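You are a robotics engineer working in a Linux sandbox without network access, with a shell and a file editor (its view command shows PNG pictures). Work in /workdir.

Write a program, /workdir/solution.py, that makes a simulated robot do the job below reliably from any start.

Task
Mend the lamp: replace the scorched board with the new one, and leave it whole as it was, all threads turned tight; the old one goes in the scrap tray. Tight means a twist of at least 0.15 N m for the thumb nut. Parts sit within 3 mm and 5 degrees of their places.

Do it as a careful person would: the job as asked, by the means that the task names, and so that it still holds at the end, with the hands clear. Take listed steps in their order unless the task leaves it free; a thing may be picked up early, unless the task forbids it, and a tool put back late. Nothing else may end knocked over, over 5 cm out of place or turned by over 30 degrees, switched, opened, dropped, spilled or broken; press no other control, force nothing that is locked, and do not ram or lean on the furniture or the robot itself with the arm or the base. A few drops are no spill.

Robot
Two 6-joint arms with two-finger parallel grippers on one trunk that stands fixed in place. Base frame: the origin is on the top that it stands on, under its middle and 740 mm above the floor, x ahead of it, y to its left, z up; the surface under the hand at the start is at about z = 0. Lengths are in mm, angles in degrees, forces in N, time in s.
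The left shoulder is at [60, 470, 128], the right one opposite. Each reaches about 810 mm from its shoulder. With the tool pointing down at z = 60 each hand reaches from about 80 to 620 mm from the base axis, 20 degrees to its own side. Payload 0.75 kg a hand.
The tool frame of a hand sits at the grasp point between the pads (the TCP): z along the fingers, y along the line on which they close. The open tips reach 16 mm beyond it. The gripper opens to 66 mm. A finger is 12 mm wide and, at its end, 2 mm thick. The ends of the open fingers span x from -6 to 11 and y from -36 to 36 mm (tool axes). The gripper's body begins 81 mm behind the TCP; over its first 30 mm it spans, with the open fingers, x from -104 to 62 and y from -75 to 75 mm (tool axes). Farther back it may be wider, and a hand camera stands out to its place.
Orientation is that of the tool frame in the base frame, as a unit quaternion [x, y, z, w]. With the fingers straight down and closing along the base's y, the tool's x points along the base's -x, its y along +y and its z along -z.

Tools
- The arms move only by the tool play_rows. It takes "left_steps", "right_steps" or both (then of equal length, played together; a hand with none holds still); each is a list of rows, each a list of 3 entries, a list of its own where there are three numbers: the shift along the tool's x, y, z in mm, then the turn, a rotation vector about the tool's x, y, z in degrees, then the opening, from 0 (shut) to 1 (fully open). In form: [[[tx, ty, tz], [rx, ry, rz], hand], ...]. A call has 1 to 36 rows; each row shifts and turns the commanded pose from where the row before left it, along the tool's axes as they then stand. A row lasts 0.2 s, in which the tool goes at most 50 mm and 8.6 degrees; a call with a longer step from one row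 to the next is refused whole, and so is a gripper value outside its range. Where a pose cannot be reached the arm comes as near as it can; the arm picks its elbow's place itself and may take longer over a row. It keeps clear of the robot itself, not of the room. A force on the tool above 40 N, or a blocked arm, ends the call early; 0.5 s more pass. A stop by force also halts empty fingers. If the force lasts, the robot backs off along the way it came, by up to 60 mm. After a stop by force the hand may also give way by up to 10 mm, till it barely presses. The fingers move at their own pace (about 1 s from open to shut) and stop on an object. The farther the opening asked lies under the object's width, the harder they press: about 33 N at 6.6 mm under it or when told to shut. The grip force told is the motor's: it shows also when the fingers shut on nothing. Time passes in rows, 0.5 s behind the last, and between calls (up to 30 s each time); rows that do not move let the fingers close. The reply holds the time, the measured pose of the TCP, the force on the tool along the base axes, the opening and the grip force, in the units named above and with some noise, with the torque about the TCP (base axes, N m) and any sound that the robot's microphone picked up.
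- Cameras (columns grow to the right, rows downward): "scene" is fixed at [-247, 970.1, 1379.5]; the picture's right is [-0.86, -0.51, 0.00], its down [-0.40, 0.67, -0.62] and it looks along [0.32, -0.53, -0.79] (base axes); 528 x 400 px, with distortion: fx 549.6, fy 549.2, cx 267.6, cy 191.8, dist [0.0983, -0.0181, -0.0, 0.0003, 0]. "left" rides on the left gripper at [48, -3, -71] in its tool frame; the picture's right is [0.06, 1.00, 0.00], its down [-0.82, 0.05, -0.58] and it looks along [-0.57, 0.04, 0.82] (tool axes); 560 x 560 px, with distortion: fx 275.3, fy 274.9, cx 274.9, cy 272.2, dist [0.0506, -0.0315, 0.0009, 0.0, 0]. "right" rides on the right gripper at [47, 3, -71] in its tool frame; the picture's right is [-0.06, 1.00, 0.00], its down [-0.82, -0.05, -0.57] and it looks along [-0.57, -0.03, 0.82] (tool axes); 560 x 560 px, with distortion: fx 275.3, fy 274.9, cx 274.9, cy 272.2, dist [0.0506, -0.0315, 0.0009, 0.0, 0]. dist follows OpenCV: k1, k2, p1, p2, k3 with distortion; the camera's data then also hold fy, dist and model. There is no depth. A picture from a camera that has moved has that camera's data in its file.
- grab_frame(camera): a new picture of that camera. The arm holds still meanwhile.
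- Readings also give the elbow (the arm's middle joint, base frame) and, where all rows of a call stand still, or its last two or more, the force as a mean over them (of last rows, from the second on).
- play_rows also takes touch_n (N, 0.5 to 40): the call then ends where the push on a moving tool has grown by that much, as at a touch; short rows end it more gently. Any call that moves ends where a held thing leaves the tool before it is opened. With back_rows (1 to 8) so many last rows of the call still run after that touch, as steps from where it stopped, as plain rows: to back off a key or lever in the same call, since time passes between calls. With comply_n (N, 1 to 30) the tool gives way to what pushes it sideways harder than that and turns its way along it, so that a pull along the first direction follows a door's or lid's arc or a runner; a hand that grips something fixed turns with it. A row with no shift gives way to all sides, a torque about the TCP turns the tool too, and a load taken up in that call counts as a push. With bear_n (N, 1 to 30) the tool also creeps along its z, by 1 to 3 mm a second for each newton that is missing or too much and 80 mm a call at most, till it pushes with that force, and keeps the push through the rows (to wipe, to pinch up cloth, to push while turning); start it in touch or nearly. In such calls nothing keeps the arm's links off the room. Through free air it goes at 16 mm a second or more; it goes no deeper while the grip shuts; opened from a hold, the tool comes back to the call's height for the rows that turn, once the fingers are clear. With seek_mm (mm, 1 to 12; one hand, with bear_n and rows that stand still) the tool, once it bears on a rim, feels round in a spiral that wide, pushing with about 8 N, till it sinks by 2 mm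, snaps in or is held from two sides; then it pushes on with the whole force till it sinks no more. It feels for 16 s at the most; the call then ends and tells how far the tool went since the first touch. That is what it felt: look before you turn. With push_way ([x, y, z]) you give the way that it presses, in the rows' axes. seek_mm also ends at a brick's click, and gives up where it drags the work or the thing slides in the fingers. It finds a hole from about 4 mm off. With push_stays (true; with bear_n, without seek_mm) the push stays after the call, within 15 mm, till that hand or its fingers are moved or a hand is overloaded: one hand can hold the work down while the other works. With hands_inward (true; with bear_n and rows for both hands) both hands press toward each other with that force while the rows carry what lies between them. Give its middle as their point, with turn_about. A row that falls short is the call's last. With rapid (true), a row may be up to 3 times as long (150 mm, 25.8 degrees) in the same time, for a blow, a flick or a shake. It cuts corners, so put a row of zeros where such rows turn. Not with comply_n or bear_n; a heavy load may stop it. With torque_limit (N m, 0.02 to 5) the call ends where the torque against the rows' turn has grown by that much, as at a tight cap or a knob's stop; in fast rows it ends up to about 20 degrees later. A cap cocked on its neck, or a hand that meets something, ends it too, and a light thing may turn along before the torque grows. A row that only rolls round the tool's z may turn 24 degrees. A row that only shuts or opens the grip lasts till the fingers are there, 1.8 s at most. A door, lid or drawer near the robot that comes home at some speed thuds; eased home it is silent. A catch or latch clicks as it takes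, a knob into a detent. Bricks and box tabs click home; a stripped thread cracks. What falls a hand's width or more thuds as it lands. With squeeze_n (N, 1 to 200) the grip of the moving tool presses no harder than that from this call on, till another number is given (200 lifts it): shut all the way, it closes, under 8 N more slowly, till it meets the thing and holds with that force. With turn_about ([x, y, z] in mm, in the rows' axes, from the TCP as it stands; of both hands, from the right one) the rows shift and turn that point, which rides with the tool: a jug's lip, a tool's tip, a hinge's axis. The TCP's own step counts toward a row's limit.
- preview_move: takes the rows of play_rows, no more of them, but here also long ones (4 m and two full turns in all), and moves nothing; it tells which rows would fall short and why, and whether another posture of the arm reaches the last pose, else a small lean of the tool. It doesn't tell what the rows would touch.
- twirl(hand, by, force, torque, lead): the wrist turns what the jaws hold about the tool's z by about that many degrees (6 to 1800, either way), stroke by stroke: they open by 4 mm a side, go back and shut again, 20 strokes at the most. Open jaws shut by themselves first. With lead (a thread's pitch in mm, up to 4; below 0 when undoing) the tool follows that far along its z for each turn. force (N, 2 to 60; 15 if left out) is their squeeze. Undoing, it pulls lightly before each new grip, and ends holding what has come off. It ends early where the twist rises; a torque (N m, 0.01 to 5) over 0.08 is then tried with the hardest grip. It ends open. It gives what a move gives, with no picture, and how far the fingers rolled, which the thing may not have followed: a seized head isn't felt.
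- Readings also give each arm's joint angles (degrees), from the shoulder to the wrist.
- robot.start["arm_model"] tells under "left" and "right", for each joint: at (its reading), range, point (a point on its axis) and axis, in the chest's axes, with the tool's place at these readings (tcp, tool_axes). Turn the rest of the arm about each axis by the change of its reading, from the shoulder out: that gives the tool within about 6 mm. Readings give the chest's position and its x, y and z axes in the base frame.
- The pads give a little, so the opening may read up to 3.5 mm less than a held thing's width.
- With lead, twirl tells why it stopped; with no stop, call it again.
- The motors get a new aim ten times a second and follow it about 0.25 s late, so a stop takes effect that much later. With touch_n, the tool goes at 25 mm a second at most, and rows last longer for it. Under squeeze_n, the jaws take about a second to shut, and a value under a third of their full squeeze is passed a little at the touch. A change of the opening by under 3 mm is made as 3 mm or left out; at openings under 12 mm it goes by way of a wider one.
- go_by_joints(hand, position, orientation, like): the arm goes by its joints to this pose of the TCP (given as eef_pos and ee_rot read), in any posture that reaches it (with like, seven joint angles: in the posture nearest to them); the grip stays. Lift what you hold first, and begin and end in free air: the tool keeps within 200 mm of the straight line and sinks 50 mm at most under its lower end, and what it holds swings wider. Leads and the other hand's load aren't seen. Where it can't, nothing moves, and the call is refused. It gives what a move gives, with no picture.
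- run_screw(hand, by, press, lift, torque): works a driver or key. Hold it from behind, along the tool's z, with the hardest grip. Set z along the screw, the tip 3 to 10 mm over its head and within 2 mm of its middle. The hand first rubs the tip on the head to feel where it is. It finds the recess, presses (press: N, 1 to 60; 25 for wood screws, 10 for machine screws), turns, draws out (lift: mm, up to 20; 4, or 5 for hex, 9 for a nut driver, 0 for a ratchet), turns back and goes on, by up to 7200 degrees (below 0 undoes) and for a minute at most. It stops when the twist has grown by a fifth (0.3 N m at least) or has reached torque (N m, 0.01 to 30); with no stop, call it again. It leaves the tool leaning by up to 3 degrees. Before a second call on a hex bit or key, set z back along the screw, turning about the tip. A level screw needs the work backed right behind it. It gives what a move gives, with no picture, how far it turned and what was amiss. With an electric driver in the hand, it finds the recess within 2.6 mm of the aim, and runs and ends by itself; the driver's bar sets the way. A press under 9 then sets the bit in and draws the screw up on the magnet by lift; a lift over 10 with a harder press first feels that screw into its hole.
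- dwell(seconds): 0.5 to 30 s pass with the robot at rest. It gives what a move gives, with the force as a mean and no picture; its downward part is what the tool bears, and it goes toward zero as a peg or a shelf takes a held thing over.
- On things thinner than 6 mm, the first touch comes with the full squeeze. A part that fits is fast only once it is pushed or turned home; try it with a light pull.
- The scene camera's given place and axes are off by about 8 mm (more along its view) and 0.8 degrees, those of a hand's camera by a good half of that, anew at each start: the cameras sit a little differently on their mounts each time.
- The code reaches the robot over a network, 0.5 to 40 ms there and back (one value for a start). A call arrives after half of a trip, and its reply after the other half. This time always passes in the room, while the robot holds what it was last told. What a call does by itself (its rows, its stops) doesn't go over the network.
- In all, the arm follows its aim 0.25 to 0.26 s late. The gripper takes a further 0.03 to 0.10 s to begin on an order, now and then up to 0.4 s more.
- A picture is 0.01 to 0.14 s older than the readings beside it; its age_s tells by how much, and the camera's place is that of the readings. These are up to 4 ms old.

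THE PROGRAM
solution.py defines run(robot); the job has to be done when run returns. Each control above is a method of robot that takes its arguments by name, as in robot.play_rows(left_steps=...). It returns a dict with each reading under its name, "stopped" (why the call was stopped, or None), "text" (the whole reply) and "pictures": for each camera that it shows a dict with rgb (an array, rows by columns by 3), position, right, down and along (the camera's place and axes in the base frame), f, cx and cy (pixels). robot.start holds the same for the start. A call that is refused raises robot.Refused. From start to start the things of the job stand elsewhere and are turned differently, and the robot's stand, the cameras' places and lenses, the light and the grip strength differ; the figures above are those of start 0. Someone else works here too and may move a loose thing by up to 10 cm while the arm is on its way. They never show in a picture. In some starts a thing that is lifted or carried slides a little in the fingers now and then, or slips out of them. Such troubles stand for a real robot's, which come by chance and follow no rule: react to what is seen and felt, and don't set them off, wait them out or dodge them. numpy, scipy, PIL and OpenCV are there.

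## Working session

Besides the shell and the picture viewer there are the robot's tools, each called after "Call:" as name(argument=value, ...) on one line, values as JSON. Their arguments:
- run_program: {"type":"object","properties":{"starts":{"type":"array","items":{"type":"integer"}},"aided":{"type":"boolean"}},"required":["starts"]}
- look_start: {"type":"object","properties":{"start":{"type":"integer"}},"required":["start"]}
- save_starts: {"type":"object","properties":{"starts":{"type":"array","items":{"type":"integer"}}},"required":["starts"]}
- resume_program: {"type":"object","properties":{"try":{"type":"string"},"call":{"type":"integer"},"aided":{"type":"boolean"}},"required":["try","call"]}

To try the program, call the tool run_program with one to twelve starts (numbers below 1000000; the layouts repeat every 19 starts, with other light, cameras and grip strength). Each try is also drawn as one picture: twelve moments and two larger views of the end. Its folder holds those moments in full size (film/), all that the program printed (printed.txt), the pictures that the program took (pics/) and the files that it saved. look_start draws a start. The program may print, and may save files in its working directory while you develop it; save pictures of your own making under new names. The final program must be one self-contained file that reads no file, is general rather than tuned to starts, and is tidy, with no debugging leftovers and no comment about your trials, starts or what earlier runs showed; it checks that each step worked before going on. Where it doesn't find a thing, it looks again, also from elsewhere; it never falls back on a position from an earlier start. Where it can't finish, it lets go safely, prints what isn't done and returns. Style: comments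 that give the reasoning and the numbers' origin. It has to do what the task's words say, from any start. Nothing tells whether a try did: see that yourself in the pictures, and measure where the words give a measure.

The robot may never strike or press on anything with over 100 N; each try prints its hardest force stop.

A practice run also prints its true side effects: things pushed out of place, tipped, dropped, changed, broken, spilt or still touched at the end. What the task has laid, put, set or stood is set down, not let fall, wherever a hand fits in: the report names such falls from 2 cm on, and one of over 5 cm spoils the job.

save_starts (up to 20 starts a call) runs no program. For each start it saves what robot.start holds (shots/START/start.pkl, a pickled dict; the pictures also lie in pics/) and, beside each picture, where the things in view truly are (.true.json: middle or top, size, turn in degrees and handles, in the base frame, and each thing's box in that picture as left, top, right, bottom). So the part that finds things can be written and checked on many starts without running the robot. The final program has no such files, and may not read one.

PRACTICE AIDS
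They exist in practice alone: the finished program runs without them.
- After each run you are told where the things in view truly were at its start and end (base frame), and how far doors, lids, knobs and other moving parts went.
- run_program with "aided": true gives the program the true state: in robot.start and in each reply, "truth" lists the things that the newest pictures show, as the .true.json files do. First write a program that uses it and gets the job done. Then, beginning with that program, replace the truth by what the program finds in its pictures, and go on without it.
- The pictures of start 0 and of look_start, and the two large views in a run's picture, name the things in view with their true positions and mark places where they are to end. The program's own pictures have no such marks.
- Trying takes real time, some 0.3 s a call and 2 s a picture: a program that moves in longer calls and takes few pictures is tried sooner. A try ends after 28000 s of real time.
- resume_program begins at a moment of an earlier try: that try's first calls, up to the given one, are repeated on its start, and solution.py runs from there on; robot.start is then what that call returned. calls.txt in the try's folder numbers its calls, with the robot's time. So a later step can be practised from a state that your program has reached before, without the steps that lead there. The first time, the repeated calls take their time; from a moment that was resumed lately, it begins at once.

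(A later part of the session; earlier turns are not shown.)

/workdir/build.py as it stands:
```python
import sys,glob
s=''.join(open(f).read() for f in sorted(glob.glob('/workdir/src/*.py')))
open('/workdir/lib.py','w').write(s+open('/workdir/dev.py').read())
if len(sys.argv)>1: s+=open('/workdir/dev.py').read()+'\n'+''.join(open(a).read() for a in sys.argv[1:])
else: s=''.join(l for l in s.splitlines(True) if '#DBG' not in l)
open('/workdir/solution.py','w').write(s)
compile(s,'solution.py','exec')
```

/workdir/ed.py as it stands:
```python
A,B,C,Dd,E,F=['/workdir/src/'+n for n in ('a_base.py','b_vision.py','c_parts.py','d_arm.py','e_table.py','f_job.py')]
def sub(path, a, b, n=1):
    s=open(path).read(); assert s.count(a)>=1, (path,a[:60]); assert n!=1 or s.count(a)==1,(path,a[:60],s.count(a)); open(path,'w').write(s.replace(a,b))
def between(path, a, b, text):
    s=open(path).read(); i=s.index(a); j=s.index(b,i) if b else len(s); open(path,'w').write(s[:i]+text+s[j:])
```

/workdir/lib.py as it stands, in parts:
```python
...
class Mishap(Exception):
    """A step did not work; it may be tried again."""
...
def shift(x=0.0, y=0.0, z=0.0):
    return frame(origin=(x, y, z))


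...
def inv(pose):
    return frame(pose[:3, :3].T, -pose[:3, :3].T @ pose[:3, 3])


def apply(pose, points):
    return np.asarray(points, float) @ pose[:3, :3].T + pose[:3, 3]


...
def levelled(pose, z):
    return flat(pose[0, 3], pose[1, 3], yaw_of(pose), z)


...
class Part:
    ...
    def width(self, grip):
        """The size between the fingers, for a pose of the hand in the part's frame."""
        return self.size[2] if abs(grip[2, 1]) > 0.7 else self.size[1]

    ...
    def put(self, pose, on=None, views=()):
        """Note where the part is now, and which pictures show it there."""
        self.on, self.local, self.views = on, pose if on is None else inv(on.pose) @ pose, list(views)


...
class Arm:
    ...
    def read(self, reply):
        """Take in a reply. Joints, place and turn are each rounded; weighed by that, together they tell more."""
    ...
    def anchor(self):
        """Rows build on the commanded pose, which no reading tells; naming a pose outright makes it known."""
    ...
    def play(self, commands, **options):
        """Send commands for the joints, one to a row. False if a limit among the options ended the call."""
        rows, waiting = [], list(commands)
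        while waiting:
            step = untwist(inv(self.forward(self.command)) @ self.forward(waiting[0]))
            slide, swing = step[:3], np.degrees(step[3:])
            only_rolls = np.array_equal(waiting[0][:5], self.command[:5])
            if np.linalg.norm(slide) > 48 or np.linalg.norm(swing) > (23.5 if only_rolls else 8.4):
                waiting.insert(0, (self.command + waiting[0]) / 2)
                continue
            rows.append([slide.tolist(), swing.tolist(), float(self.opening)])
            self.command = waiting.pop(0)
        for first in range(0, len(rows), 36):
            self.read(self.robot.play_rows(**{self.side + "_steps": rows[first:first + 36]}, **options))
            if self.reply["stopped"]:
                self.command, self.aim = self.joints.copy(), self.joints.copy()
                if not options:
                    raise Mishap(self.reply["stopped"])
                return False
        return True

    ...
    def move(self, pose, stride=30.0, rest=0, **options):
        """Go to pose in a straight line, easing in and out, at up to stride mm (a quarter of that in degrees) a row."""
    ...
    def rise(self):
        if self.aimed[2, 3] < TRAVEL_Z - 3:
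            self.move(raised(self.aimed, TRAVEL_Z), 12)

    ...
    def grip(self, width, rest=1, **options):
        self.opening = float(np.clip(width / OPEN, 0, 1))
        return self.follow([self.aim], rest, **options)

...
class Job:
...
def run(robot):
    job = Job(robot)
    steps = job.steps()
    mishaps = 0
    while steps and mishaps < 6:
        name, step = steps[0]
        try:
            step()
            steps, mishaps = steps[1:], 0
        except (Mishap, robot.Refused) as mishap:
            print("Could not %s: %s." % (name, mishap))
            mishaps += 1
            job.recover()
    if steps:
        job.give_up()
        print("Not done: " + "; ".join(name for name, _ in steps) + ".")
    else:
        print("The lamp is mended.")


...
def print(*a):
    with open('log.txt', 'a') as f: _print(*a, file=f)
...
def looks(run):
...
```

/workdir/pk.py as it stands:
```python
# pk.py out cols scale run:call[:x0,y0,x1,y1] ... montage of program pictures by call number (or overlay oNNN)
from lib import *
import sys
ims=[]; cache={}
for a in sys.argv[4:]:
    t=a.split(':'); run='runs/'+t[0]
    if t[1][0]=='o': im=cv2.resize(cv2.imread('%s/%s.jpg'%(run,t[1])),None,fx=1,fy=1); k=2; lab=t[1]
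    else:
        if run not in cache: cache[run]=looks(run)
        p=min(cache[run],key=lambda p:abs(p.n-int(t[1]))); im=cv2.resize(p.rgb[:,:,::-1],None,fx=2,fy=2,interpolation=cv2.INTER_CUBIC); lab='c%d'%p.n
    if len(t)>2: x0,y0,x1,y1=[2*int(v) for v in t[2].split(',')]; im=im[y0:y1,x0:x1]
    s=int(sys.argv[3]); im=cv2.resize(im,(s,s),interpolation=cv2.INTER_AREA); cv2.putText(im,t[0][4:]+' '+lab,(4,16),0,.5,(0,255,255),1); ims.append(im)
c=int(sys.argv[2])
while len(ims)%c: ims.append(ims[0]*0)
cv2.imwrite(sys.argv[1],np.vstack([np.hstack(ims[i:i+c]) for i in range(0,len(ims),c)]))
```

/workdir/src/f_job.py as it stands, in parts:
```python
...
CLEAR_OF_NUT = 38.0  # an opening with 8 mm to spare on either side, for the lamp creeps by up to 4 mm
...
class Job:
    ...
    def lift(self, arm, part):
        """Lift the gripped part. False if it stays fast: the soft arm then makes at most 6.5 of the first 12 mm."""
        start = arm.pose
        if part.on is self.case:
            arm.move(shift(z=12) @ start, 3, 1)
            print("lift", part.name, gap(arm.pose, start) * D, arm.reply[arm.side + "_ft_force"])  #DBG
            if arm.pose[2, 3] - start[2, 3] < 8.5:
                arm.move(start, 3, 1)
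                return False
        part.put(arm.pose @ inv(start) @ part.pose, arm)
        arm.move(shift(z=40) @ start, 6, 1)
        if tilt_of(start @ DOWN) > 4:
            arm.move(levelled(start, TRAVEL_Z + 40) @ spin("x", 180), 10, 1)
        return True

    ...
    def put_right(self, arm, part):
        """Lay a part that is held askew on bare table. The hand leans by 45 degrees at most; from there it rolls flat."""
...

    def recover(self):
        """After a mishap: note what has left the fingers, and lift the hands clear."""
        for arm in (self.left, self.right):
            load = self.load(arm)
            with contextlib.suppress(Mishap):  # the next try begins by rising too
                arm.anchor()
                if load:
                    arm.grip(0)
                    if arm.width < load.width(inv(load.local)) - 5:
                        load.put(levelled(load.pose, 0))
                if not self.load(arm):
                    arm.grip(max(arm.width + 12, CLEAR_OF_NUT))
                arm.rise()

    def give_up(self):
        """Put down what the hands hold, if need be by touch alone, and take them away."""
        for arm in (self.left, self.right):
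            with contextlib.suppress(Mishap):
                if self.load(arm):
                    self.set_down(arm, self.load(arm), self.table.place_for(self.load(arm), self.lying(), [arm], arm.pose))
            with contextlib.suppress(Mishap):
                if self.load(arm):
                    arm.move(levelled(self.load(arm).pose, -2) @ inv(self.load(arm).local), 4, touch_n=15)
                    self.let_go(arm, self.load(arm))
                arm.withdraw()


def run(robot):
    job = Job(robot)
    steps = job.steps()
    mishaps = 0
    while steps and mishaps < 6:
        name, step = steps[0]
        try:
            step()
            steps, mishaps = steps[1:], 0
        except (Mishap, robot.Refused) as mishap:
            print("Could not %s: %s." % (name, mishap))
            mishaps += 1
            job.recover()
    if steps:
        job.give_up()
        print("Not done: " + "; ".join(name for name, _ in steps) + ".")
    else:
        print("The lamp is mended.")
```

```bash
cd /workdir && sed -n '/^STEP 10/,$p' runs/047_start214/log.txt | cut -c1-170 | head -40; echo; grep -B12 "reflector is not between" runs/047_start210/log.txt | cut -c1-170; echo; grep -B8 "does not go on" runs/047_start21[26]/log.txt runs/047_start221/log.txt -h| cut -c1-170
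```

```text
STEP 10 turn the second nut tight call 498 t 660
CHECKPOINT 10 call 498 t 659.7
    fit 418 c503 second nut 0.65 32 [ 0.15 -0.35 -0.32 -0.    0.    0.  ] 0.06s
    fit 425 c505 second nut 0.83 39 [ 0.51  0.24 -0.12 -0.   -0.    0.  ] 0.06s
    fit 433 c508 second nut 0.02 3 [ 0.    0.03 -0.06 -0.01  0.03  0.  ] 0.04s
Could not turn the second nut tight: the second nut is not to be seen in the fingers.
STEP 10 turn the second nut tight call 513 t 676
    fit 441 c514 second nut 0.03 3 [ 0.07  0.01 -0.09 -0.    0.17  0.  ] 0.04s
Could not turn the second nut tight: the second nut is not to be seen in the fingers.
STEP 10 turn the second nut tight call 518 t 680
    fit 449 c519 second nut 0.02 3 [ 0.07  0.03  0.01 -0.01 -0.01  0.  ] 0.04s
Could not turn the second nut tight: the second nut is not to be seen in the fingers.
STEP 10 turn the second nut tight call 523 t 683
    fit 457 c524 second nut 0.03 3 [ 0.02  0.02 -0.01 -0.01 -0.03  0.  ] 0.05s
Could not turn the second nut tight: the second nut is not to be seen in the fingers.
STEP 10 turn the second nut tight call 528 t 687
    fit 465 c529 second nut 0.02 2 [ 0.1   0.    0.04 -0.   -0.    0.  ] 0.04s
Could not turn the second nut tight: the second nut is not to be seen in the fingers.
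STEP 10 turn the second nut tight call 533 t 690
    fit 473 c534 second nut 0.03 2 [ 0.08  0.03 -0.04 -0.01  0.11  0.  ] 0.05s
Could not turn the second nut tight: the second nut is not to be seen in the fingers.
    fit 481 c542 second nut 0.02 3 [-0.02  0.    0.01 -0.   -0.11  0.  ] 0.05s
Not done: turn the second nut tight; slide the lamp back to its place; look the lamp over.
END call 548 t 708.1

    fit 261 c365 new board 0.99 197 [-0.   -0.13  0.06 -0.07  0.01 -0.14] 0.01s
    fit 262 c369 new board 0.99 196 [-0.01  0.01  0.13  0.03  0.13 -0.03] 0.01s
lower new board 1.5 [2.22 2.16] [-0.07  0.42 -0.69 -0.06  0.18  0.01]
    fit 263 c371 new board 0.99 188 [-0.02 -0.01  0.06  0.03  0.2   0.01] 0.01s
lower new board -1.5 [ 0.24 -0.2 ] [ 0.    0.31 -0.02 -0.25  0.19 -0.  ]
    fit 264 c374 lamp case 0.98 336 [-0.11 -0.15 -0.29 -0.17 -0.01 -0.03] 0.02s
    fit 265 c374 lamp case alone 0.88 133 [ 0.06 -0.12 -0.    0.   -0.    0.03] 0.01s
    fit 266 c374 new board 0.99 216 [-0.09  0.49  0.12 -0.    0.05  0.06] 0.01s
STEP 7 put back the reflector call 374 t 520
CHECKPOINT 7 call 374 t 519.8
    fit 267 c380 reflector 0.97 156 [-4.09 -0.33 -0.36  0.   -0.01  0.01] 0.01s
    fit 274 c382 reflector 0.0 6 [-0.    0.78 -0.01 -0.    0.    0.37] 0.08s
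Could not put back the reflector: the reflector is not between the fingers.

    fit 358 c536 second nut 0.84 39 [ 0.31  0.12  0.81 -0.   -0.   -0.  ] 0.08s
    fit 366 c540 second nut 0.82 25 [-0.08  0.45  0.14 -0.11  0.24 -0.  ] 0.05s
    fit 379 c545 lamp case 0.83 145 [ 0.53 -3.2  -1.06 -0.01  0.    1.39] 0.52s
    fit 380 c545 lamp case alone 0.93 42 [-0.01 -0.59  0.    0.01 -0.   -0.16] 0.01s
    fit 381 c546 second nut 0.91 29 [ 0.03  0.    0.12 -0.05 -0.39 -0.  ] 0.01s
    fit 382 c550 second nut 0.91 29 [ 0.17 -0.03 -0.16 -0.07 -0.26  0.  ] 0.01s
    fit 383 c564 second nut 0.9 28 [ 1.44 -0.01  0.08 -0.05  0.94  0.  ] 0.01s
lower second nut -1.5 [3.39 3.16] [-0.73  2.07 -3.27 -0.73 -0.16 -0.18]
Could not turn the second nut tight: the second nut does not go on.
--
    fit 278 c357 new board 0.99 223 [ 0.02  0.16  0.42  0.01 -0.09  0.03] 0.02s
    fit 279 c360 new board 0.99 204 [-0.14  0.29  0.01  0.02 -0.08  0.13] 0.01s
    fit 280 c365 lamp case 0.97 61 [-0.06 -2.58 -0.02  0.01  0.05  0.08] 0.02s
    fit 281 c365 lamp case alone 0.96 60 [-0.02  0.   -0.    0.    0.02  0.02] 0.01s
    fit 282 c366 new board 0.99 202 [ 0.04  0.05 -0.04  0.21 -0.15 -0.06] 0.01s
    fit 283 c370 new board 0.99 204 [-0.1  -0.02  0.23  0.02  0.38 -0.06] 0.01s
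    fit 284 c386 new board 0.99 206 [-0.07 -0.09  0.04 -0.23  0.72  0.15] 0.01s
lower new board 1.5 [8.9  7.13] [-1.03  1.29 -6.51 -0.25  0.94  0.18]
Could not fit the new board: the new board does not go on.
--
    fit 359 c521 second nut 0.96 44 [ 0.03  0.08  0.92  0.   -0.01 -0.  ] 0.01s
    fit 360 c526 second nut 0.9 25 [-0.53 -0.17 -0.71  0.1   0.92  0.  ] 0.01s
    fit 361 c531 lamp case 0.98 110 [-0.12 -3.88 -1.27 -0.01  0.05  0.79] 0.04s
    fit 362 c531 lamp case alone 0.92 29 [-0.05 -0.42 -0.01  0.01  0.01 -0.11] 0.01s
    fit 363 c532 second nut 0.9 28 [ 0.19 -0.   -0.18 -0.01 -0.18  0.  ] 0.01s
    fit 364 c536 second nut 0.9 28 [ 0.13  0.03 -0.1   0.04 -0.26 -0.  ] 0.01s
    fit 365 c552 second nut 0.9 28 [ 0.08  0.02 -0.08  0.04 -0.14 -0.  ] 0.01s
lower second nut -1.5 [3.02 3.24] [-0.19  1.15 -3.13  0.59  0.41  0.18]
Could not turn the second nut tight: the second nut does not go on.
```

```bash
cd /workdir && python3 pk.py v/a.png 3 420 047_start214:503 047_start214:505 047_start214:508 047_start214:514 047_start210:380 047_start210:382; grep -E "^(50[3-9]|51[0-4]) " runs/047_start214/calls.txt; python3 - <<'E'
from lib import *
for p in looks('runs/047_start214'):
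    if 500<p.n<520: print(p.n,p.hand[:3,3].round(1),p.width,[t['centre'] for t in p.truth if 'nut' in t['name'] and 'centre' in t])
for p in looks('runs/047_start210'):
    if 375<p.n<395: print(p.n,p.hand[:3,3].round(1),p.width,[(t['centre'],t['yaw']) for t in p.truth if 'refl' in t['name'] and 'centre' in t])
E
```

```text
503 665.6 s grab_frame
504 667.9 s play_rows
505 667.9 s grab_frame
506 668.9 s play_rows
507 671.2 s play_rows
508 671.2 s grab_frame
509 672.0 s go_by_joints
510 673.0 s play_rows
511 674.7 s play_rows
512 675.5 s go_by_joints
513 676.4 s play_rows
514 676.4 s grab_frame
503 [328.5 449.9  68.1] 35.4 [[376.0, 294.0, 63.0], [321.0, 449.0, 8.0]]
505 [329.9 449.8  16.4] 35.4 [[376.0, 294.0, 63.0], [321.0, 449.0, 8.0]]
508 [330.2 448.5  56.2] 20.1 [[376.0, 294.0, 63.0], [322.0, 447.0, 48.0]]
514 [330.5 448.2 111. ] 20.1 [[376.0, 294.0, 63.0], [323.0, 447.0, 103.0]]
519 [331.1 448.  112. ] 20.1 [[376.0, 294.0, 63.0], [323.0, 447.0, 103.0]]
380 [350.6 310.3  67.4] 66.0 [([332.0, 337.0, 9.0], -36.0)]
382 [347.1 311.6  17. ] 66.0 [([280.0, 370.0, 9.0], -36.0)]
392 [347.9 312.   67.1] 66.0 [([280.0, 370.0, 9.0], -36.0)]
```

View /workdir/v/a.png

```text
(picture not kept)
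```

```bash
cd /workdir; ls runs/047_start214/o*.jpg | tail -20 | tr '\n' ' '; python3 - <<'E'
import cv2,numpy as np
ims=[cv2.imread('/workdir/runs/047_start214/o%d.jpg'%n)[380:640,420:680] for n in (418,433,441)]
cv2.imwrite('/workdir/v/a.png',cv2.resize(np.hstack(ims),None,fx=2,fy=2,interpolation=cv2.INTER_CUBIC))
E
grep -h "nut" runs/047_start214/log.txt | grep "fit" | awk '{print $3,$4,$6,$7}' | tr '\n' ';'
```

```text
runs/047_start214/o216.jpg runs/047_start214/o224.jpg runs/047_start214/o251.jpg runs/047_start214/o259.jpg runs/047_start214/o267.jpg runs/047_start214/o418.jpg runs/047_start214/o433.jpg runs/047_start214/o441.jpg runs/047_start214/o449.jpg runs/047_start214/o457.jpg runs/047_start214/o465.jpg runs/047_start214/o473.jpg runs/047_start214/o481.jpg c37 first 0.96 44;c39 first 0.89 39;c42 first 0.92 43;c49 first 0.81 40;c55 first 0.78 39;c60 first 0.79 37;c67 first 0.75 36;c75 first 0.78 38;c83 first 0.96 43;c90 first 0.77 38;c97 first 0.84 26;c101 first 0.66 22;c103 first 0.6 19;c105 first 0.85 28;c108 first 0.78 37;c113 second 0.96 44;c115 second 0.92 43;c118 second 0.88 42;c125 second 0.96 42;c132 second 0.92 42;c139 second 0.92 41;c145 second 0.92 40;c150 second 0.9 40;c158 second 0.9 40;c164 second 0.9 41;c171 second 0.91 29;c175 second 0.69 23;c177 second 0.54 19;c179 second 0.64 21;c182 second 0.79 39;c404 first 0.83 40;c406 first 0.84 40;c410 first 0.77 25;c416 first 0.87 26;c420 first 0.84 24;c431 first 0.87 26;c434 first 0.93 42;c438 first 0.96 44;c440 first 0.81 37;c443 first 0.92 43;c450 first 0.87 42;c456 first 0.87 42;c463 first 0.87 42;c469 first 0.8 40;c474 first 0.8 40;c480 first 0.92 42;c490 first 0.78 39;c503 second 0.65 32;c505 second 0.83 39;c508 second 0.02 3;c514 second 0.03 3;c519 second 0.02 3;c524 second 0.03 3;c529 second 0.02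 2;c534 second 0.03 2;c542 second 0.02 3;
```

View /workdir/v/a.png

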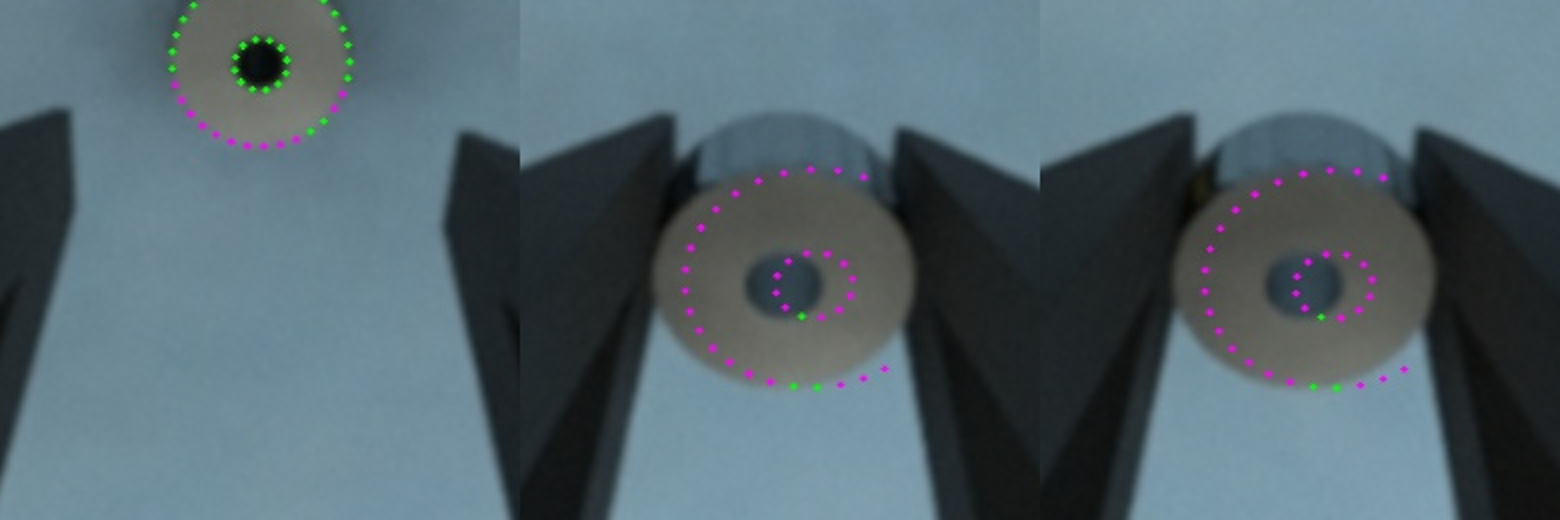

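```bash
cd /workdir && for s in 211 213 219 221 216; do echo == $s; grep -hE "   tw|twists|torque" runs/047_start$s/log.txt | cut -c1-210 | sed 's/.*stopped in/stopped in/' | cut -c1-150; done
```

```text
== 211
stopped in row 3 (left hand): the torque grew by the amount asked; the commanded pose is now the measured one
   tw 0.37 lag 2.29 at 148.8 19.5 [-3.3, 0.9, -0.4]
twists [0.37] 19.5
stopped in row 28 (left hand): the torque grew by the amount asked; the commanded pose is now the measured one
   tw 0.02 lag 0.17 at -33.0 19.1 [5.4, -10.1, 0.9]
   tw 0.08 lag 0.38 at -35.8 19.1 [7.1, -9.8, 1.9]
   tw 0.03 lag 0.11 at -39.1 19.1 [2.8, -5.6, -0.2]
   tw 0.05 lag 0.2 at -42.0 19.1 [1.3, -2.5, 0.0]
   tw 0.05 lag 0.27 at -44.9 19.1 [5.6, -9.8, 3.1]
   tw -0.03 lag 0.38 at -47.8 19.1 [-1.5, 3.4, 0.9]
   tw 0.04 lag 0.49 at -50.7 19.1 [-0.3, 0.8, -0.1]
   tw 0.04 lag 0.32 at -53.9 19.1 [-1.6, 0.4, 0.6]
   tw 0.01 lag 0.31 at -56.9 19.1 [-4.9, 6.7, 0.6]
   tw 0.02 lag 0.38 at -59.8 19.1 [-5.3, 7.5, -0.1]
   tw 0.0 lag 0.47 at -62.7 19.1 [-4.0, 5.7, 0.2]
   tw 0.04 lag 0.38 at -65.8 19.1 [-4.7, 6.6, -0.4]
twists [0.02, 0.08, 0.03, 0.05, 0.05, -0.03, 0.04, 0.04, 0.01, 0.02, 0.0, 0.04] 19.1
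stopped in row 15 (left hand): the torque grew by the amount asked; the commanded pose is now the measured one
   tw 0.25 lag 1.6 at 56.6 19.1 [5.5, -7.6, 2.1]
   tw 0.3 lag 2.03 at 54.0 19.1 [2.0, -2.5, -0.2]
twists [0.25, 0.3] 19.1
== 213
stopped in row 4 (left hand): the torque grew by the amount asked; the commanded pose is now the measured one
   tw 0.24 lag 1.92 at 137.0 20.3 [-1.6, 0.9, 0.7]
   tw 0.25 lag 2.04 at 134.1 20.3 [-1.8, 0.8, 0.0]
   tw 0.19 lag 1.42 at 130.5 20.3 [0.5, -1.2, -0.1]
twists [0.24, 0.25, 0.19] 20.3
stopped in row 3 (left hand): the torque grew by the amount asked; the commanded pose is now the measured one
   tw 0.3 lag 1.65 at 137.7 19.8 [-2.0, 2.3, -0.5]
twists [0.3] 19.8
== 219
stopped in row 9 (left hand): the torque grew by the amount asked; the commanded pose is now the measured one
   tw 0.34 lag 2.18 at -1.3 19.2 [0.2, 0.5, -0.8]
twists [0.34] 19.2
stopped in row 5 (left hand): the torque grew by the amount asked; the commanded pose is now the measured one
   tw 0.2 lag 1.2 at 128.3 19.0 [-2.1, 5.4, -0.4]
   tw 0.24 lag 1.71 at 125.8 19.0 [0.2, -1.5, 0.2]
   tw 0.23 lag 1.82 at 122.9 19.0 [1.5, -2.9, 0.2]
twists [0.2, 0.24, 0.23] 19.0
== 221
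stopped in row 8 (left hand): the torque grew by the amount asked; the commanded pose is now the measured one
   tw 0.26 lag 2.19 at -0.9 19.5 [-3.0, 2.3, 1.0]
twists [0.26] 19.5
stopped in row 5 (left hand): the torque grew by the amount asked; the commanded pose is now the measured one
   tw 0.21 lag 1.34 at 133.4 19.2 [3.2, -7.2, 0.8]
   tw 0.21 lag 1.91 at 131.0 19.2 [-1.8, 1.9, -0.3]
   tw 0.24 lag 2.01 at 128.1 19.2 [-3.3, 7.4, 0.2]
twists [0.21, 0.21, 0.24] 19.2
== 216
stopped in row 3 (left hand): the torque grew by the amount asked; the commanded pose is now the measured one
   tw 0.29 lag 1.82 at 150.2 20.0 [3.8, -4.3, 0.7]
twists [0.29] 20.0
stopped in row 5 (left hand): the torque grew by the amount asked; the commanded pose is now the measured one
   tw 0.25 lag 1.26 at 125.4 19.0 [0.0, -1.6, -0.2]
   tw 0.25 lag 1.58 at 122.7 19.0 [0.9, -2.9, 0.5]
   tw 0.27 lag 1.66 at 119.8 19.0 [-0.4, -0.4, 0.9]
twists [0.25, 0.25, 0.27] 19.0
```

```bash
cd /workdir && python3 - <<'E'
from ed import *
sub(F, '''        part.put(arm.pose @ inv(start) @ part.pose, arm)
        arm.move(shift(z=40) @ start, 6, 1)
''', '''        held = inv(start) @ part.pose
        off_centre = apply(held, (0, 0, part.size[2] / 2))[1]  # the fingers have pushed it to their middle
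        part.put(arm.pose @ shift(y=-off_centre) @ held, arm)
        arm.move(shift(z=40) @ start, 6, 1)
''')
between(F, '    def recover(self):', '    def give_up(', '''    def recover(self, afresh):
        """After a mishap: note what has left the fingers, and lift the hands clear. Afresh, also lay down their loads."""
        for arm in (self.left, self.right):
            load = self.load(arm)
            with contextlib.suppress(Mishap):  # the next try begins by rising too
                arm.anchor()
                if load:
                    arm.grip(0)
                    if arm.width < load.width(inv(load.local)) - 5:
                        load.put(levelled(load.pose, 0))
                    elif afresh:
                        self.put_right(arm, load)
                if not self.load(arm):
                    arm.grip(max(arm.width + 12, CLEAR_OF_NUT))
                arm.rise()

''')
sub(F, "    while steps and mishaps < 6:", "    while steps and mishaps < 8:")
sub(F, "            job.recover()\n", "            job.recover(afresh=mishaps % 3 == 0)\n")
E
sed -n '/def put_right/,/def hold/p' src/f_job.py; grep -n "CHECKPOINT 10 " runs/047_start214/log.txt
```

```text
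    def put_right(self, arm, part):
        """Lay a part that is held askew on bare table. The hand leans by 45 degrees at most; from there it rolls flat."""
        roll = np.degrees(np.arctan2(*inv(part.local)[1:3, 2] * [1, -1]))
        face_down = abs(roll) > 135
        place = self.table.place_for(part, self.lying(), [arm], arm.pose, FAR - 40 - face_down * part.size[0] / 2)
        poses = []
        for angle in (0, 180):
            pose = place @ spin("z", angle) @ spin("x", np.clip(wrap(roll - 180 * face_down), -45, 45) - roll)
            points = np.vstack([part.corners(), apply(inv(part.local), hand_points(OPEN))])
            poses.append(shift(z=1 - apply(pose, points)[:, 2].min()) @ pose)
        poses = [pose for pose in poses if self.has_room(arm, part, pose, inv(part.local), 0)] or poses
        pose = poses[arm.handiest([pose @ inv(part.local) for pose in poses])]
        arm.travel(raised(pose @ inv(part.local), TRAVEL_Z + 40))
        arm.move(shift(z=-2) @ pose @ inv(part.local), 8, 1)
        self.let_go(arm, part, OPEN)  # half open, the fingers would jam it between them
        part.put(levelled(pose, part.size[2] * face_down) @ spin("x", 180 * face_down))
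        if face_down:
            self.turn_over(arm, part)

    def hold(self, arm, part):
203:CHECKPOINT 10 call 498 t 659.7
```

```bash
cd /workdir && python3 - <<'E'
from ed import *
sub(Dd, '''            self.read(self.robot.play_rows(**{self.side + "_steps": rows[first:first + 36]}, **options))
''', '''            try:
                self.read(self.robot.play_rows(**{self.side + "_steps": rows[first:first + 36]}, **options))
            except self.robot.Refused as refusal:
                raise Mishap(refusal)
''')
sub(F, "except (Mishap, robot.Refused) as mishap:", "except Mishap as mishap:")
E
cat > o.py <<'E'
FIRST,LAST,FROM=10,99,'047_start214'
_cl = Job.check_load; _k = [0]
def check_load(self, arm, part):
    p = _cl(self, arm, part); _k[0] += 1
    if _k[0] <= 3: raise Mishap('test')
    return p
Job.check_load = check_load
E
python3 build.py full.py o.py
```

```text
(no output)
```

Call:
resume_program(try="047_start214", call=498, aided=true)

```text
start 214: the program ran to its end; ended at 833 s after 133 calls; force stops 0; side effects: none; picture: runs/048_start214/film.png
truly, at the start (base frame, mm): lamp case middle [372.0, 190.0, 33.0], turned -97.0 degrees; new board middle [78.0, 339.0, 6.0], turned -169.0 degrees; lamp reflector middle [372.0, 190.0, 41.0], turned -97.0 degrees; lamp lens middle [372.0, 190.0, 57.0], turned -97.0 degrees; thumb nut middle [384.0, 292.0, 63.0], turned -97.0 degrees; thumb nut middle [360.0, 87.0, 63.0], turned -97.0 degrees; scrap tray top [182.0, 116.0, 4.0], turned 99.0 degrees
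truly, at the end (base frame, mm): lamp case middle [364.0, 192.0, 33.0], turned -97.0 degrees; lamp reflector middle [364.0, 193.0, 41.0], turned -97.0 degrees; lamp lens middle [364.0, 192.0, 57.0], turned -97.0 degrees; thumb nut middle [375.0, 295.0, 63.0], turned 134.0 degrees; thumb nut middle [352.0, 90.0, 63.0], turned 168.0 degrees; scorched board middle [181.0, 116.0, 10.0], turned -82.0 degrees; scrap tray top [182.0, 116.0, 4.0], turned 99.0 degrees; scrap tray middle [182.0, 116.0, 14.0], turned 99.0 degrees
```

```bash
cd /workdir && cut -c1-150 runs/048_start214/log.txt | head -40; python3 build.py full.py
```

```text
STEP 10 turn the second nut tight call 498 t 0
CHECKPOINT 10 call 498 t 0
    fit 7 c503 second nut 0.8 38 [ 0.4  -0.11 -0.33 -0.    0.    0.  ] 0.07s
    fit 14 c505 second nut 0.83 38 [ 0.07 -0.06  0.02  0.   -0.   -0.  ] 0.07s
    fit 22 c508 second nut 0.69 23 [ 0.16  0.09 -0.06  0.03  0.33  0.  ] 0.05s
Could not turn the second nut tight: test.
STEP 10 turn the second nut tight call 513 t 676
    fit 23 c514 second nut 0.86 24 [-0.04  0.01  0.13  0.05 -0.27  0.  ] 0.01s
Could not turn the second nut tight: test.
STEP 10 turn the second nut tight call 518 t 680
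    fit 24 c519 second nut 0.86 23 [-0.03 -0.01 -0.02  0.05  0.21  0.  ] 0.01s
Could not turn the second nut tight: test.
STEP 10 turn the second nut tight call 530 t 696
    fit 31 c535 second nut 0.81 38 [ 0.34  0.43 -0.39 -0.    0.    0.  ] 0.07s
    fit 38 c537 second nut 0.81 38 [ 0.24  0.18 -0.42 -0.    0.    0.  ] 0.07s
    fit 46 c540 second nut 0.73 24 [-0.07  0.11 -0.24 -0.05  0.42  0.  ] 0.05s
    fit 47 c545 lamp case 0.98 125 [-0.3  -3.23  1.11 -0.05 -0.03  0.84] 0.04s
    fit 48 c545 lamp case alone 0.91 30 [ 0.31 -0.07 -0.   -0.    0.01  0.  ] 0.01s
    fit 56 c546 second nut 0.79 25 [ 0.18 -0.02 -0.12 -0.09 -0.51  0.  ] 0.05s
    fit 64 c550 second nut 0.78 25 [ 0.31  0.01 -0.31 -0.05 -0.4   0.  ] 0.05s
    fit 65 c553 second nut 0.9 28 [ 0.13 -0.04 -0.03 -0.08 -0.93  0.  ] 0.01s
lower second nut -1.5 [-1.32 -1.04] [-0.24  0.63  1.18  0.72  0.55  0.04]
    fit 66 c556 lamp case 0.98 158 [-0.21 -0.06  0.09  0.04 -0.01 -0.07] 0.04s
    fit 67 c556 lamp case alone 0.67 29 [ 0.1   0.03 -0.01 -0.01  0.01 -0.01] 0.01s
    fit 68 c556 second nut 0.96 44 [-0.31 -0.27  0.36  0.   -0.   -0.  ] 0.01s
    fit 69 c560 second nut 0.96 44 [-0.64 -0.4   0.56  0.   -0.   -0.  ] 0.01s
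    fit 70 c562 second nut 0.87 42 [ 0.56 -0.12 -0.91 -0.   -0.    0.  ] 0.01s
    fit 71 c565 second nut 0.96 44 [0.55 0.23 0.06 0.   0.   0.  ] 0.01s
regrip 60.7 20.4 [-0.03 -0.16 -0.77]
    fit 72 c571 second nut 0.96 44 [ 0.44  0.67 -0.86 -0.    0.    0.  ] 0.01s
regrip 59.9 20.4 [-0.2  -0.1   1.07]
    fit 73 c578 second nut 0.96 44 [ 0.16  0.56 -0.77 -0.    0.    0.  ] 0.01s
regrip 59.1 20.4 [-0.12  0.53 -0.37]
    fit 74 c585 second nut 0.96 44 [ 0.35  0.74 -0.93 -0.    0.    0.  ] 0.01s
regrip 58.2 19.5 [ 0.1  -0.73  0.06]
    fit 75 c592 second nut 0.96 44 [ 0.69  1.78 -0.75 -0.    0.    0.  ] 0.01s
regrip 57.4 19.2 [-0.46  0.92 -0.06]
    fit 76 c600 second nut 0.96 44 [ 0.23  0.38 -0.79 -0.    0.    0.  ] 0.01s
regrip 56.6 19.8 [-0.09 -0.39  0.53]
    fit 77 c606 second nut 0.96 44 [ 0.2   1.32 -1.03 -0.    0.    0.  ] 0.01s
```

Call:
run_program(starts=[222,223,224,225,226,227,228,229,230,233,235,237], aided=true)

```text
start 222: the program ran to its end; ended at 929 s after 689 calls; force stops 0; side effects: none; picture: runs/049_start222/film.png
truly, at the start (base frame, mm): lamp case middle [311.0, 41.0, 33.0], turned -68.0 degrees; new board middle [298.0, 317.0, 6.0], turned -124.0 degrees; lamp reflector middle [311.0, 41.0, 41.0], turned -68.0 degrees; lamp lens middle [311.0, 41.0, 57.0], turned -68.0 degrees; thumb nut middle [272.0, 137.0, 63.0], turned -68.0 degrees; thumb nut middle [349.0, -54.0, 63.0], turned -68.0 degrees; scrap tray top [235.0, -251.0, 4.0], turned -128.0 degrees; scrap tray middle [235.0, -251.0, 14.0], turned -128.0 degrees; leaflet middle [620.0, -18.0, 133.0], turned -73.0 degrees
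truly, at the end (base frame, mm): lamp case middle [311.0, 39.0, 33.0], turned -69.0 degrees; lamp reflector middle [311.0, 39.0, 41.0], turned -69.0 degrees; lamp lens middle [310.0, 39.0, 57.0], turned -69.0 degrees; thumb nut middle [274.0, 135.0, 63.0], turned 124.0 degrees; thumb nut middle [348.0, -57.0, 63.0], turned 157.0 degrees; scorched board middle [231.0, -248.0, 10.0], turned -128.0 degrees; scrap tray top [231.0, -248.0, 4.0], turned -128.0 degrees; scrap tray middle [231.0, -248.0, 14.0], turned -128.0 degrees

start 223: the program ran to its end; ended at 876 s after 645 calls; force stops 0; side effects: none; picture: runs/049_start223/film.png
truly, at the start (base frame, mm): lamp case middle [188.0, 87.0, 33.0], turned -93.0 degrees; new board middle [302.0, 322.0, 6.0], turned 145.0 degrees; lamp reflector middle [188.0, 87.0, 41.0], turned -93.0 degrees; lamp lens middle [188.0, 87.0, 57.0], turned -93.0 degrees; thumb nut middle [193.0, 189.0, 63.0], turned -93.0 degrees; thumb nut middle [183.0, -16.0, 63.0], turned -93.0 degrees; scrap tray top [211.0, -201.0, 4.0], turned -70.0 degrees; leaflet middle [504.0, 151.0, 133.0], turned -90.0 degrees; scrap tray middle [211.0, -201.0, 14.0], turned -70.0 degrees
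truly, at the end (base frame, mm): lamp case middle [181.0, 89.0, 33.0], turned -94.0 degrees; lamp reflector middle [182.0, 89.0, 41.0], turned -94.0 degrees; lamp lens middle [182.0, 89.0, 57.0], turned -94.0 degrees; thumb nut middle [189.0, 192.0, 63.0], turned 147.0 degrees; thumb nut middle [173.0, -14.0, 63.0], turned 144.0 degrees; scorched board middle [210.0, -202.0, 10.0], turned -70.0 degrees; scrap tray top [211.0, -201.0, 4.0], turned -70.0 degrees; scrap tray middle [211.0, -201.0, 14.0], turned -70.0 degrees; leaflet middle [504.0, 151.0, 133.0], turned -90.0 degrees

start 224: the program ran to its end; ended at 859 s after 647 calls; force stops 0; side effects: none; picture: runs/049_start224/film.png
truly, at the start (base frame, mm): lamp case middle [310.0, 136.0, 33.0], turned -119.0 degrees; new board middle [294.0, 376.0, 6.0], turned 120.0 degrees; lamp reflector middle [310.0, 136.0, 41.0], turned -119.0 degrees; lamp lens middle [310.0, 136.0, 57.0], turned -119.0 degrees; thumb nut middle [359.0, 226.0, 63.0], turned -119.0 degrees; thumb nut middle [260.0, 45.0, 63.0], turned -119.0 degrees; scrap tray top [250.0, -208.0, 4.0], turned -110.0 degrees; scrap tray middle [250.0, -208.0, 14.0], turned -110.0 degrees; leaflet middle [583.0, 94.0, 133.0], turned -77.0 degrees
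truly, at the end (base frame, mm): lamp case middle [303.0, 140.0, 33.0], turned -121.0 degrees; lamp reflector middle [304.0, 140.0, 41.0], turned -121.0 degrees; lamp lens middle [304.0, 140.0, 57.0], turned -121.0 degrees; thumb nut middle [356.0, 229.0, 63.0], turned 97.0 degrees; thumb nut middle [251.0, 52.0, 63.0], turned 103.0 degrees; scorched board middle [251.0, -208.0, 10.0], turned -110.0 degrees; scrap tray top [250.0, -208.0, 4.0], turned -110.0 degrees; scrap tray middle [250.0, -208.0, 14.0], turned -110.0 degrees

start 225: the program ran to its end; ended at 861 s after 634 calls; force stops 0; side effects: none; picture: runs/049_start225/film.png
truly, at the start (base frame, mm): lamp case middle [245.0, 94.0, 33.0], turned -86.0 degrees; new board middle [273.0, 347.0, 6.0], turned 63.0 degrees; lamp reflector middle [245.0, 94.0, 41.0], turned -86.0 degrees; lamp lens middle [245.0, 94.0, 57.0], turned -86.0 degrees; thumb nut middle [238.0, 197.0, 63.0], turned -86.0 degrees; thumb nut middle [252.0, -9.0, 63.0], turned -86.0 degrees; scrap tray top [252.0, -185.0, 4.0], turned -27.0 degrees; scrap tray middle [252.0, -185.0, 14.0], turned -27.0 degrees; leaflet middle [599.0, 27.0, 133.0], turned -95.0 degrees
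truly, at the end (base frame, mm): lamp case middle [240.0, 95.0, 33.0], turned -88.0 degrees; lamp reflector middle [240.0, 95.0, 41.0], turned -88.0 degrees; lamp lens middle [239.0, 95.0, 57.0], turned -88.0 degrees; thumb nut middle [236.0, 198.0, 63.0], turned 171.0 degrees; thumb nut middle [244.0, -8.0, 63.0], turned 144.0 degrees; scorched board middle [253.0, -185.0, 10.0], turned 152.0 degrees; scrap tray top [252.0, -185.0, 4.0], turned -27.0 degrees; scrap tray middle [252.0, -185.0, 14.0], turned -27.0 degrees

start 226: the program ran to its end; ended at 1055 s after 810 calls; force stops 0; side effects: none; picture: runs/049_start226/film.png
truly, at the start (base frame, mm): lamp case middle [301.0, 63.0, 33.0], turned -84.0 degrees; new board middle [215.0, 341.0, 6.0], turned 103.0 degrees; lamp reflector middle [301.0, 63.0, 41.0], turned -84.0 degrees; lamp lens middle [301.0, 63.0, 57.0], turned -84.0 degrees; thumb nut middle [290.0, 166.0, 63.0], turned -84.0 degrees; thumb nut middle [311.0, -39.0, 63.0], turned -84.0 degrees; scrap tray top [282.0, -221.0, 4.0], turned -111.0 degrees; scrap tray middle [282.0, -221.0, 14.0], turned -111.0 degrees; leaflet middle [551.0, 177.0, 133.0], turned -88.0 degrees
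truly, at the end (base frame, mm): lamp case middle [299.0, 62.0, 33.0], turned -85.0 degrees; lamp reflector middle [300.0, 62.0, 41.0], turned -85.0 degrees; lamp lens middle [299.0, 63.0, 57.0], turned -85.0 degrees; thumb nut middle [290.0, 164.0, 63.0], turned 179.0 degrees; thumb nut middle [308.0, -41.0, 63.0], turned 121.0 degrees; scorched board middle [283.0, -221.0, 10.0], turned -112.0 degrees; scrap tray top [282.0, -221.0, 4.0], turned -111.0 degrees; scrap tray middle [282.0, -221.0, 14.0], turned -111.0 degrees; leaflet middle [551.0, 177.0, 133.0], turned -88.0 degrees

start 227: the program ran to its end; ended at 852 s after 631 calls; force stops 0; side effects: none; picture: runs/049_start227/film.png
truly, at the start (base frame, mm): lamp case middle [276.0, 182.0, 33.0], turned -93.0 degrees; new board middle [400.0, 254.0, 6.0], turned -71.0 degrees; lamp reflector middle [276.0, 182.0, 41.0], turned -93.0 degrees; lamp lens middle [276.0, 182.0, 57.0], turned -93.0 degrees; thumb nut middle [281.0, 285.0, 63.0], turned -93.0 degrees; thumb nut middle [272.0, 79.0, 63.0], turned -93.0 degrees; scrap tray top [288.0, -112.0, 4.0], turned -108.0 degrees; scrap tray middle [288.0, -112.0, 14.0], turned -108.0 degrees
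truly, at the end (base frame, mm): lamp case middle [267.0, 184.0, 33.0], turned -94.0 degrees; lamp reflector middle [268.0, 184.0, 41.0], turned -94.0 degrees; lamp lens middle [268.0, 184.0, 57.0], turned -94.0 degrees; thumb nut middle [274.0, 287.0, 63.0], turned 147.0 degrees; thumb nut middle [261.0, 82.0, 63.0], turned 123.0 degrees; scorched board middle [287.0, -113.0, 10.0], turned -108.0 degrees; scrap tray top [288.0, -112.0, 4.0], turned -108.0 degrees; scrap tray middle [288.0, -112.0, 14.0], turned -108.0 degrees

start 228: the program ran to its end; ended at 1153 s after 807 calls; force stops 0; side effects: none; picture: runs/049_start228/film.png
truly, at the start (base frame, mm): lamp case middle [359.0, 108.0, 33.0], turned -120.0 degrees; new board middle [205.0, 326.0, 6.0], turned 113.0 degrees; lamp reflector middle [359.0, 108.0, 41.0], turned -120.0 degrees; lamp lens middle [359.0, 108.0, 57.0], turned -120.0 degrees; thumb nut middle [411.0, 197.0, 63.0], turned -120.0 degrees; thumb nut middle [306.0, 19.0, 63.0], turned -120.0 degrees; scrap tray top [315.0, -210.0, 4.0], turned -109.0 degrees; scrap tray middle [315.0, -210.0, 14.0], turned -109.0 degrees; leaflet middle [613.0, 164.0, 133.0], turned -91.0 degrees
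truly, at the end (base frame, mm): lamp case middle [349.0, 115.0, 33.0], turned -122.0 degrees; lamp reflector middle [349.0, 115.0, 41.0], turned -122.0 degrees; lamp lens middle [350.0, 115.0, 57.0], turned -122.0 degrees; thumb nut middle [403.0, 202.0, 63.0], turned 122.0 degrees; thumb nut middle [294.0, 27.0, 63.0], turned 111.0 degrees; scorched board middle [313.0, -209.0, 10.0], turned -109.0 degrees; scrap tray top [312.0, -209.0, 4.0], turned -109.0 degrees; scrap tray middle [312.0, -209.0, 14.0], turned -109.0 degrees

start 229: the program ran to its end; ended at 906 s after 687 calls; force stops 0; side effects: none; picture: runs/049_start229/film.png
truly, at the start (base frame, mm): lamp case middle [364.0, 79.0, 33.0], turned -80.0 degrees; new board middle [89.0, 235.0, 6.0], turned 179.0 degrees; lamp reflector middle [364.0, 79.0, 41.0], turned -80.0 degrees; lamp lens middle [364.0, 79.0, 57.0], turned -80.0 degrees; thumb nut middle [346.0, 181.0, 63.0], turned -80.0 degrees; thumb nut middle [381.0, -22.0, 63.0], turned -80.0 degrees; scrap tray top [335.0, -208.0, 4.0], turned -144.0 degrees; scrap tray middle [335.0, -208.0, 14.0], turned -144.0 degrees; leaflet middle [576.0, -14.0, 133.0], turned -89.0 degrees
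truly, at the end (base frame, mm): lamp case middle [364.0, 77.0, 33.0], turned -81.0 degrees; lamp reflector middle [364.0, 78.0, 41.0], turned -81.0 degrees; lamp lens middle [364.0, 78.0, 57.0], turned -82.0 degrees; thumb nut middle [348.0, 179.0, 63.0], turned 157.0 degrees; thumb nut middle [379.0, -25.0, 63.0], turned 167.0 degrees; scorched board middle [334.0, -207.0, 10.0], turned -144.0 degrees; scrap tray top [335.0, -208.0, 4.0], turned -144.0 degrees; scrap tray middle [335.0, -208.0, 14.0], turned -144.0 degrees

start 230: the program ran to its end; ended at 941 s after 694 calls; force stops 0; side effects: none; picture: runs/049_start230/film.png
truly, at the start (base frame, mm): lamp case middle [428.0, 71.0, 33.0], turned -92.0 degrees; new board middle [265.0, 222.0, 6.0], turned -128.0 degrees; lamp reflector middle [428.0, 71.0, 41.0], turned -92.0 degrees; lamp lens middle [428.0, 71.0, 57.0], turned -92.0 degrees; thumb nut middle [432.0, 174.0, 63.0], turned -92.0 degrees; thumb nut middle [424.0, -32.0, 63.0], turned -92.0 degrees; scrap tray top [213.0, -181.0, 4.0], turned 77.0 degrees; scrap tray middle [213.0, -181.0, 14.0], turned 77.0 degrees; leaflet middle [651.0, -200.0, 133.0], turned -88.0 degrees
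truly, at the end (base frame, mm): lamp case middle [432.0, 73.0, 33.0], turned -92.0 degrees; lamp reflector middle [433.0, 73.0, 41.0], turned -92.0 degrees; lamp lens middle [432.0, 73.0, 57.0], turned -92.0 degrees; thumb nut middle [435.0, 176.0, 63.0], turned 158.0 degrees; thumb nut middle [429.0, -30.0, 63.0], turned 139.0 degrees; scorched board middle [212.0, -181.0, 10.0], turned -104.0 degrees; scrap tray middle [213.0, -181.0, 14.0], turned 77.0 degrees

start 233: the program ran to its end; ended at 808 s after 596 calls; force stops 1, the hardest at 42 N; side effects: none; picture: runs/049_start233/film.png
truly, at the start (base frame, mm): lamp case middle [372.0, 190.0, 33.0], turned -97.0 degrees; new board middle [78.0, 339.0, 6.0], turned -169.0 degrees; lamp reflector middle [372.0, 190.0, 41.0], turned -97.0 degrees; lamp lens middle [372.0, 190.0, 57.0], turned -97.0 degrees; thumb nut middle [384.0, 292.0, 63.0], turned -97.0 degrees; thumb nut middle [360.0, 87.0, 63.0], turned -97.0 degrees; scrap tray top [182.0, 116.0, 4.0], turned 99.0 degrees; scrap tray middle [182.0, 116.0, 14.0], turned 99.0 degrees; leaflet middle [568.0, 38.0, 133.0], turned -92.0 degrees
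truly, at the end (base frame, mm): lamp case middle [362.0, 192.0, 33.0], turned -99.0 degrees; lamp reflector middle [362.0, 192.0, 41.0], turned -99.0 degrees; lamp lens middle [362.0, 193.0, 57.0], turned -99.0 degrees; thumb nut middle [378.0, 294.0, 63.0], turned 136.0 degrees; thumb nut middle [345.0, 91.0, 63.0], turned 160.0 degrees; scorched board middle [182.0, 118.0, 10.0], turned -81.0 degrees; scrap tray top [183.0, 116.0, 4.0], turned 99.0 degrees; scrap tray middle [183.0, 116.0, 14.0], turned 99.0 degrees

start 235: the program ran to its end; ended at 1655 s after 1085 calls; force stops 6, the hardest at 43 N; side effects: none; picture: runs/049_start235/film.png
truly, at the start (base frame, mm): lamp case middle [430.0, -37.0, 33.0], turned -125.0 degrees; new board middle [252.0, 128.0, 6.0], turned 103.0 degrees; lamp reflector middle [430.0, -37.0, 41.0], turned -125.0 degrees; lamp lens middle [430.0, -37.0, 57.0], turned -125.0 degrees; thumb nut middle [489.0, 48.0, 63.0], turned -125.0 degrees; thumb nut middle [371.0, -121.0, 63.0], turned -125.0 degrees; scrap tray top [407.0, -322.0, 4.0], turned -58.0 degrees; scrap tray middle [407.0, -322.0, 14.0], turned -58.0 degrees; leaflet middle [670.0, -21.0, 133.0], turned -94.0 degrees
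truly, at the end (base frame, mm): lamp case middle [338.0, 48.0, 33.0], turned -142.0 degrees; new board middle [252.0, 128.0, 6.0], turned 103.0 degrees; lamp reflector middle [305.0, 346.0, 9.0], turned -54.0 degrees; scorched board middle [338.0, 47.0, 38.0], turned -142.0 degrees; scrap tray middle [407.0, -322.0, 14.0], turned -58.0 degrees

start 237: the program ran to its end; ended at 947 s after 699 calls; force stops 0; side effects: none; picture: runs/049_start237/film.png
truly, at the start (base frame, mm): lamp case middle [333.0, 29.0, 33.0], turned -156.0 degrees; new board middle [221.0, 384.0, 6.0], turned -88.0 degrees; lamp reflector middle [333.0, 29.0, 41.0], turned -156.0 degrees; lamp lens middle [333.0, 29.0, 57.0], turned -156.0 degrees; thumb nut middle [427.0, 71.0, 63.0], turned -156.0 degrees; thumb nut middle [239.0, -13.0, 63.0], turned -156.0 degrees; scrap tray top [174.0, -203.0, 4.0], turned -56.0 degrees; scrap tray middle [174.0, -203.0, 14.0], turned -56.0 degrees; leaflet middle [625.0, 181.0, 133.0], turned -89.0 degrees
truly, at the end (base frame, mm): lamp case middle [328.0, 38.0, 33.0], turned -154.0 degrees; lamp reflector middle [328.0, 38.0, 41.0], turned -154.0 degrees; lamp lens middle [328.0, 37.0, 57.0], turned -154.0 degrees; thumb nut middle [421.0, 82.0, 63.0], turned 97.0 degrees; thumb nut middle [236.0, -7.0, 63.0], turned 96.0 degrees; scorched board middle [174.0, -203.0, 10.0], turned 124.0 degrees; scrap tray top [174.0, -203.0, 4.0], turned -56.0 degrees; scrap tray middle [174.0, -203.0, 14.0], turned -56.0 degrees
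```

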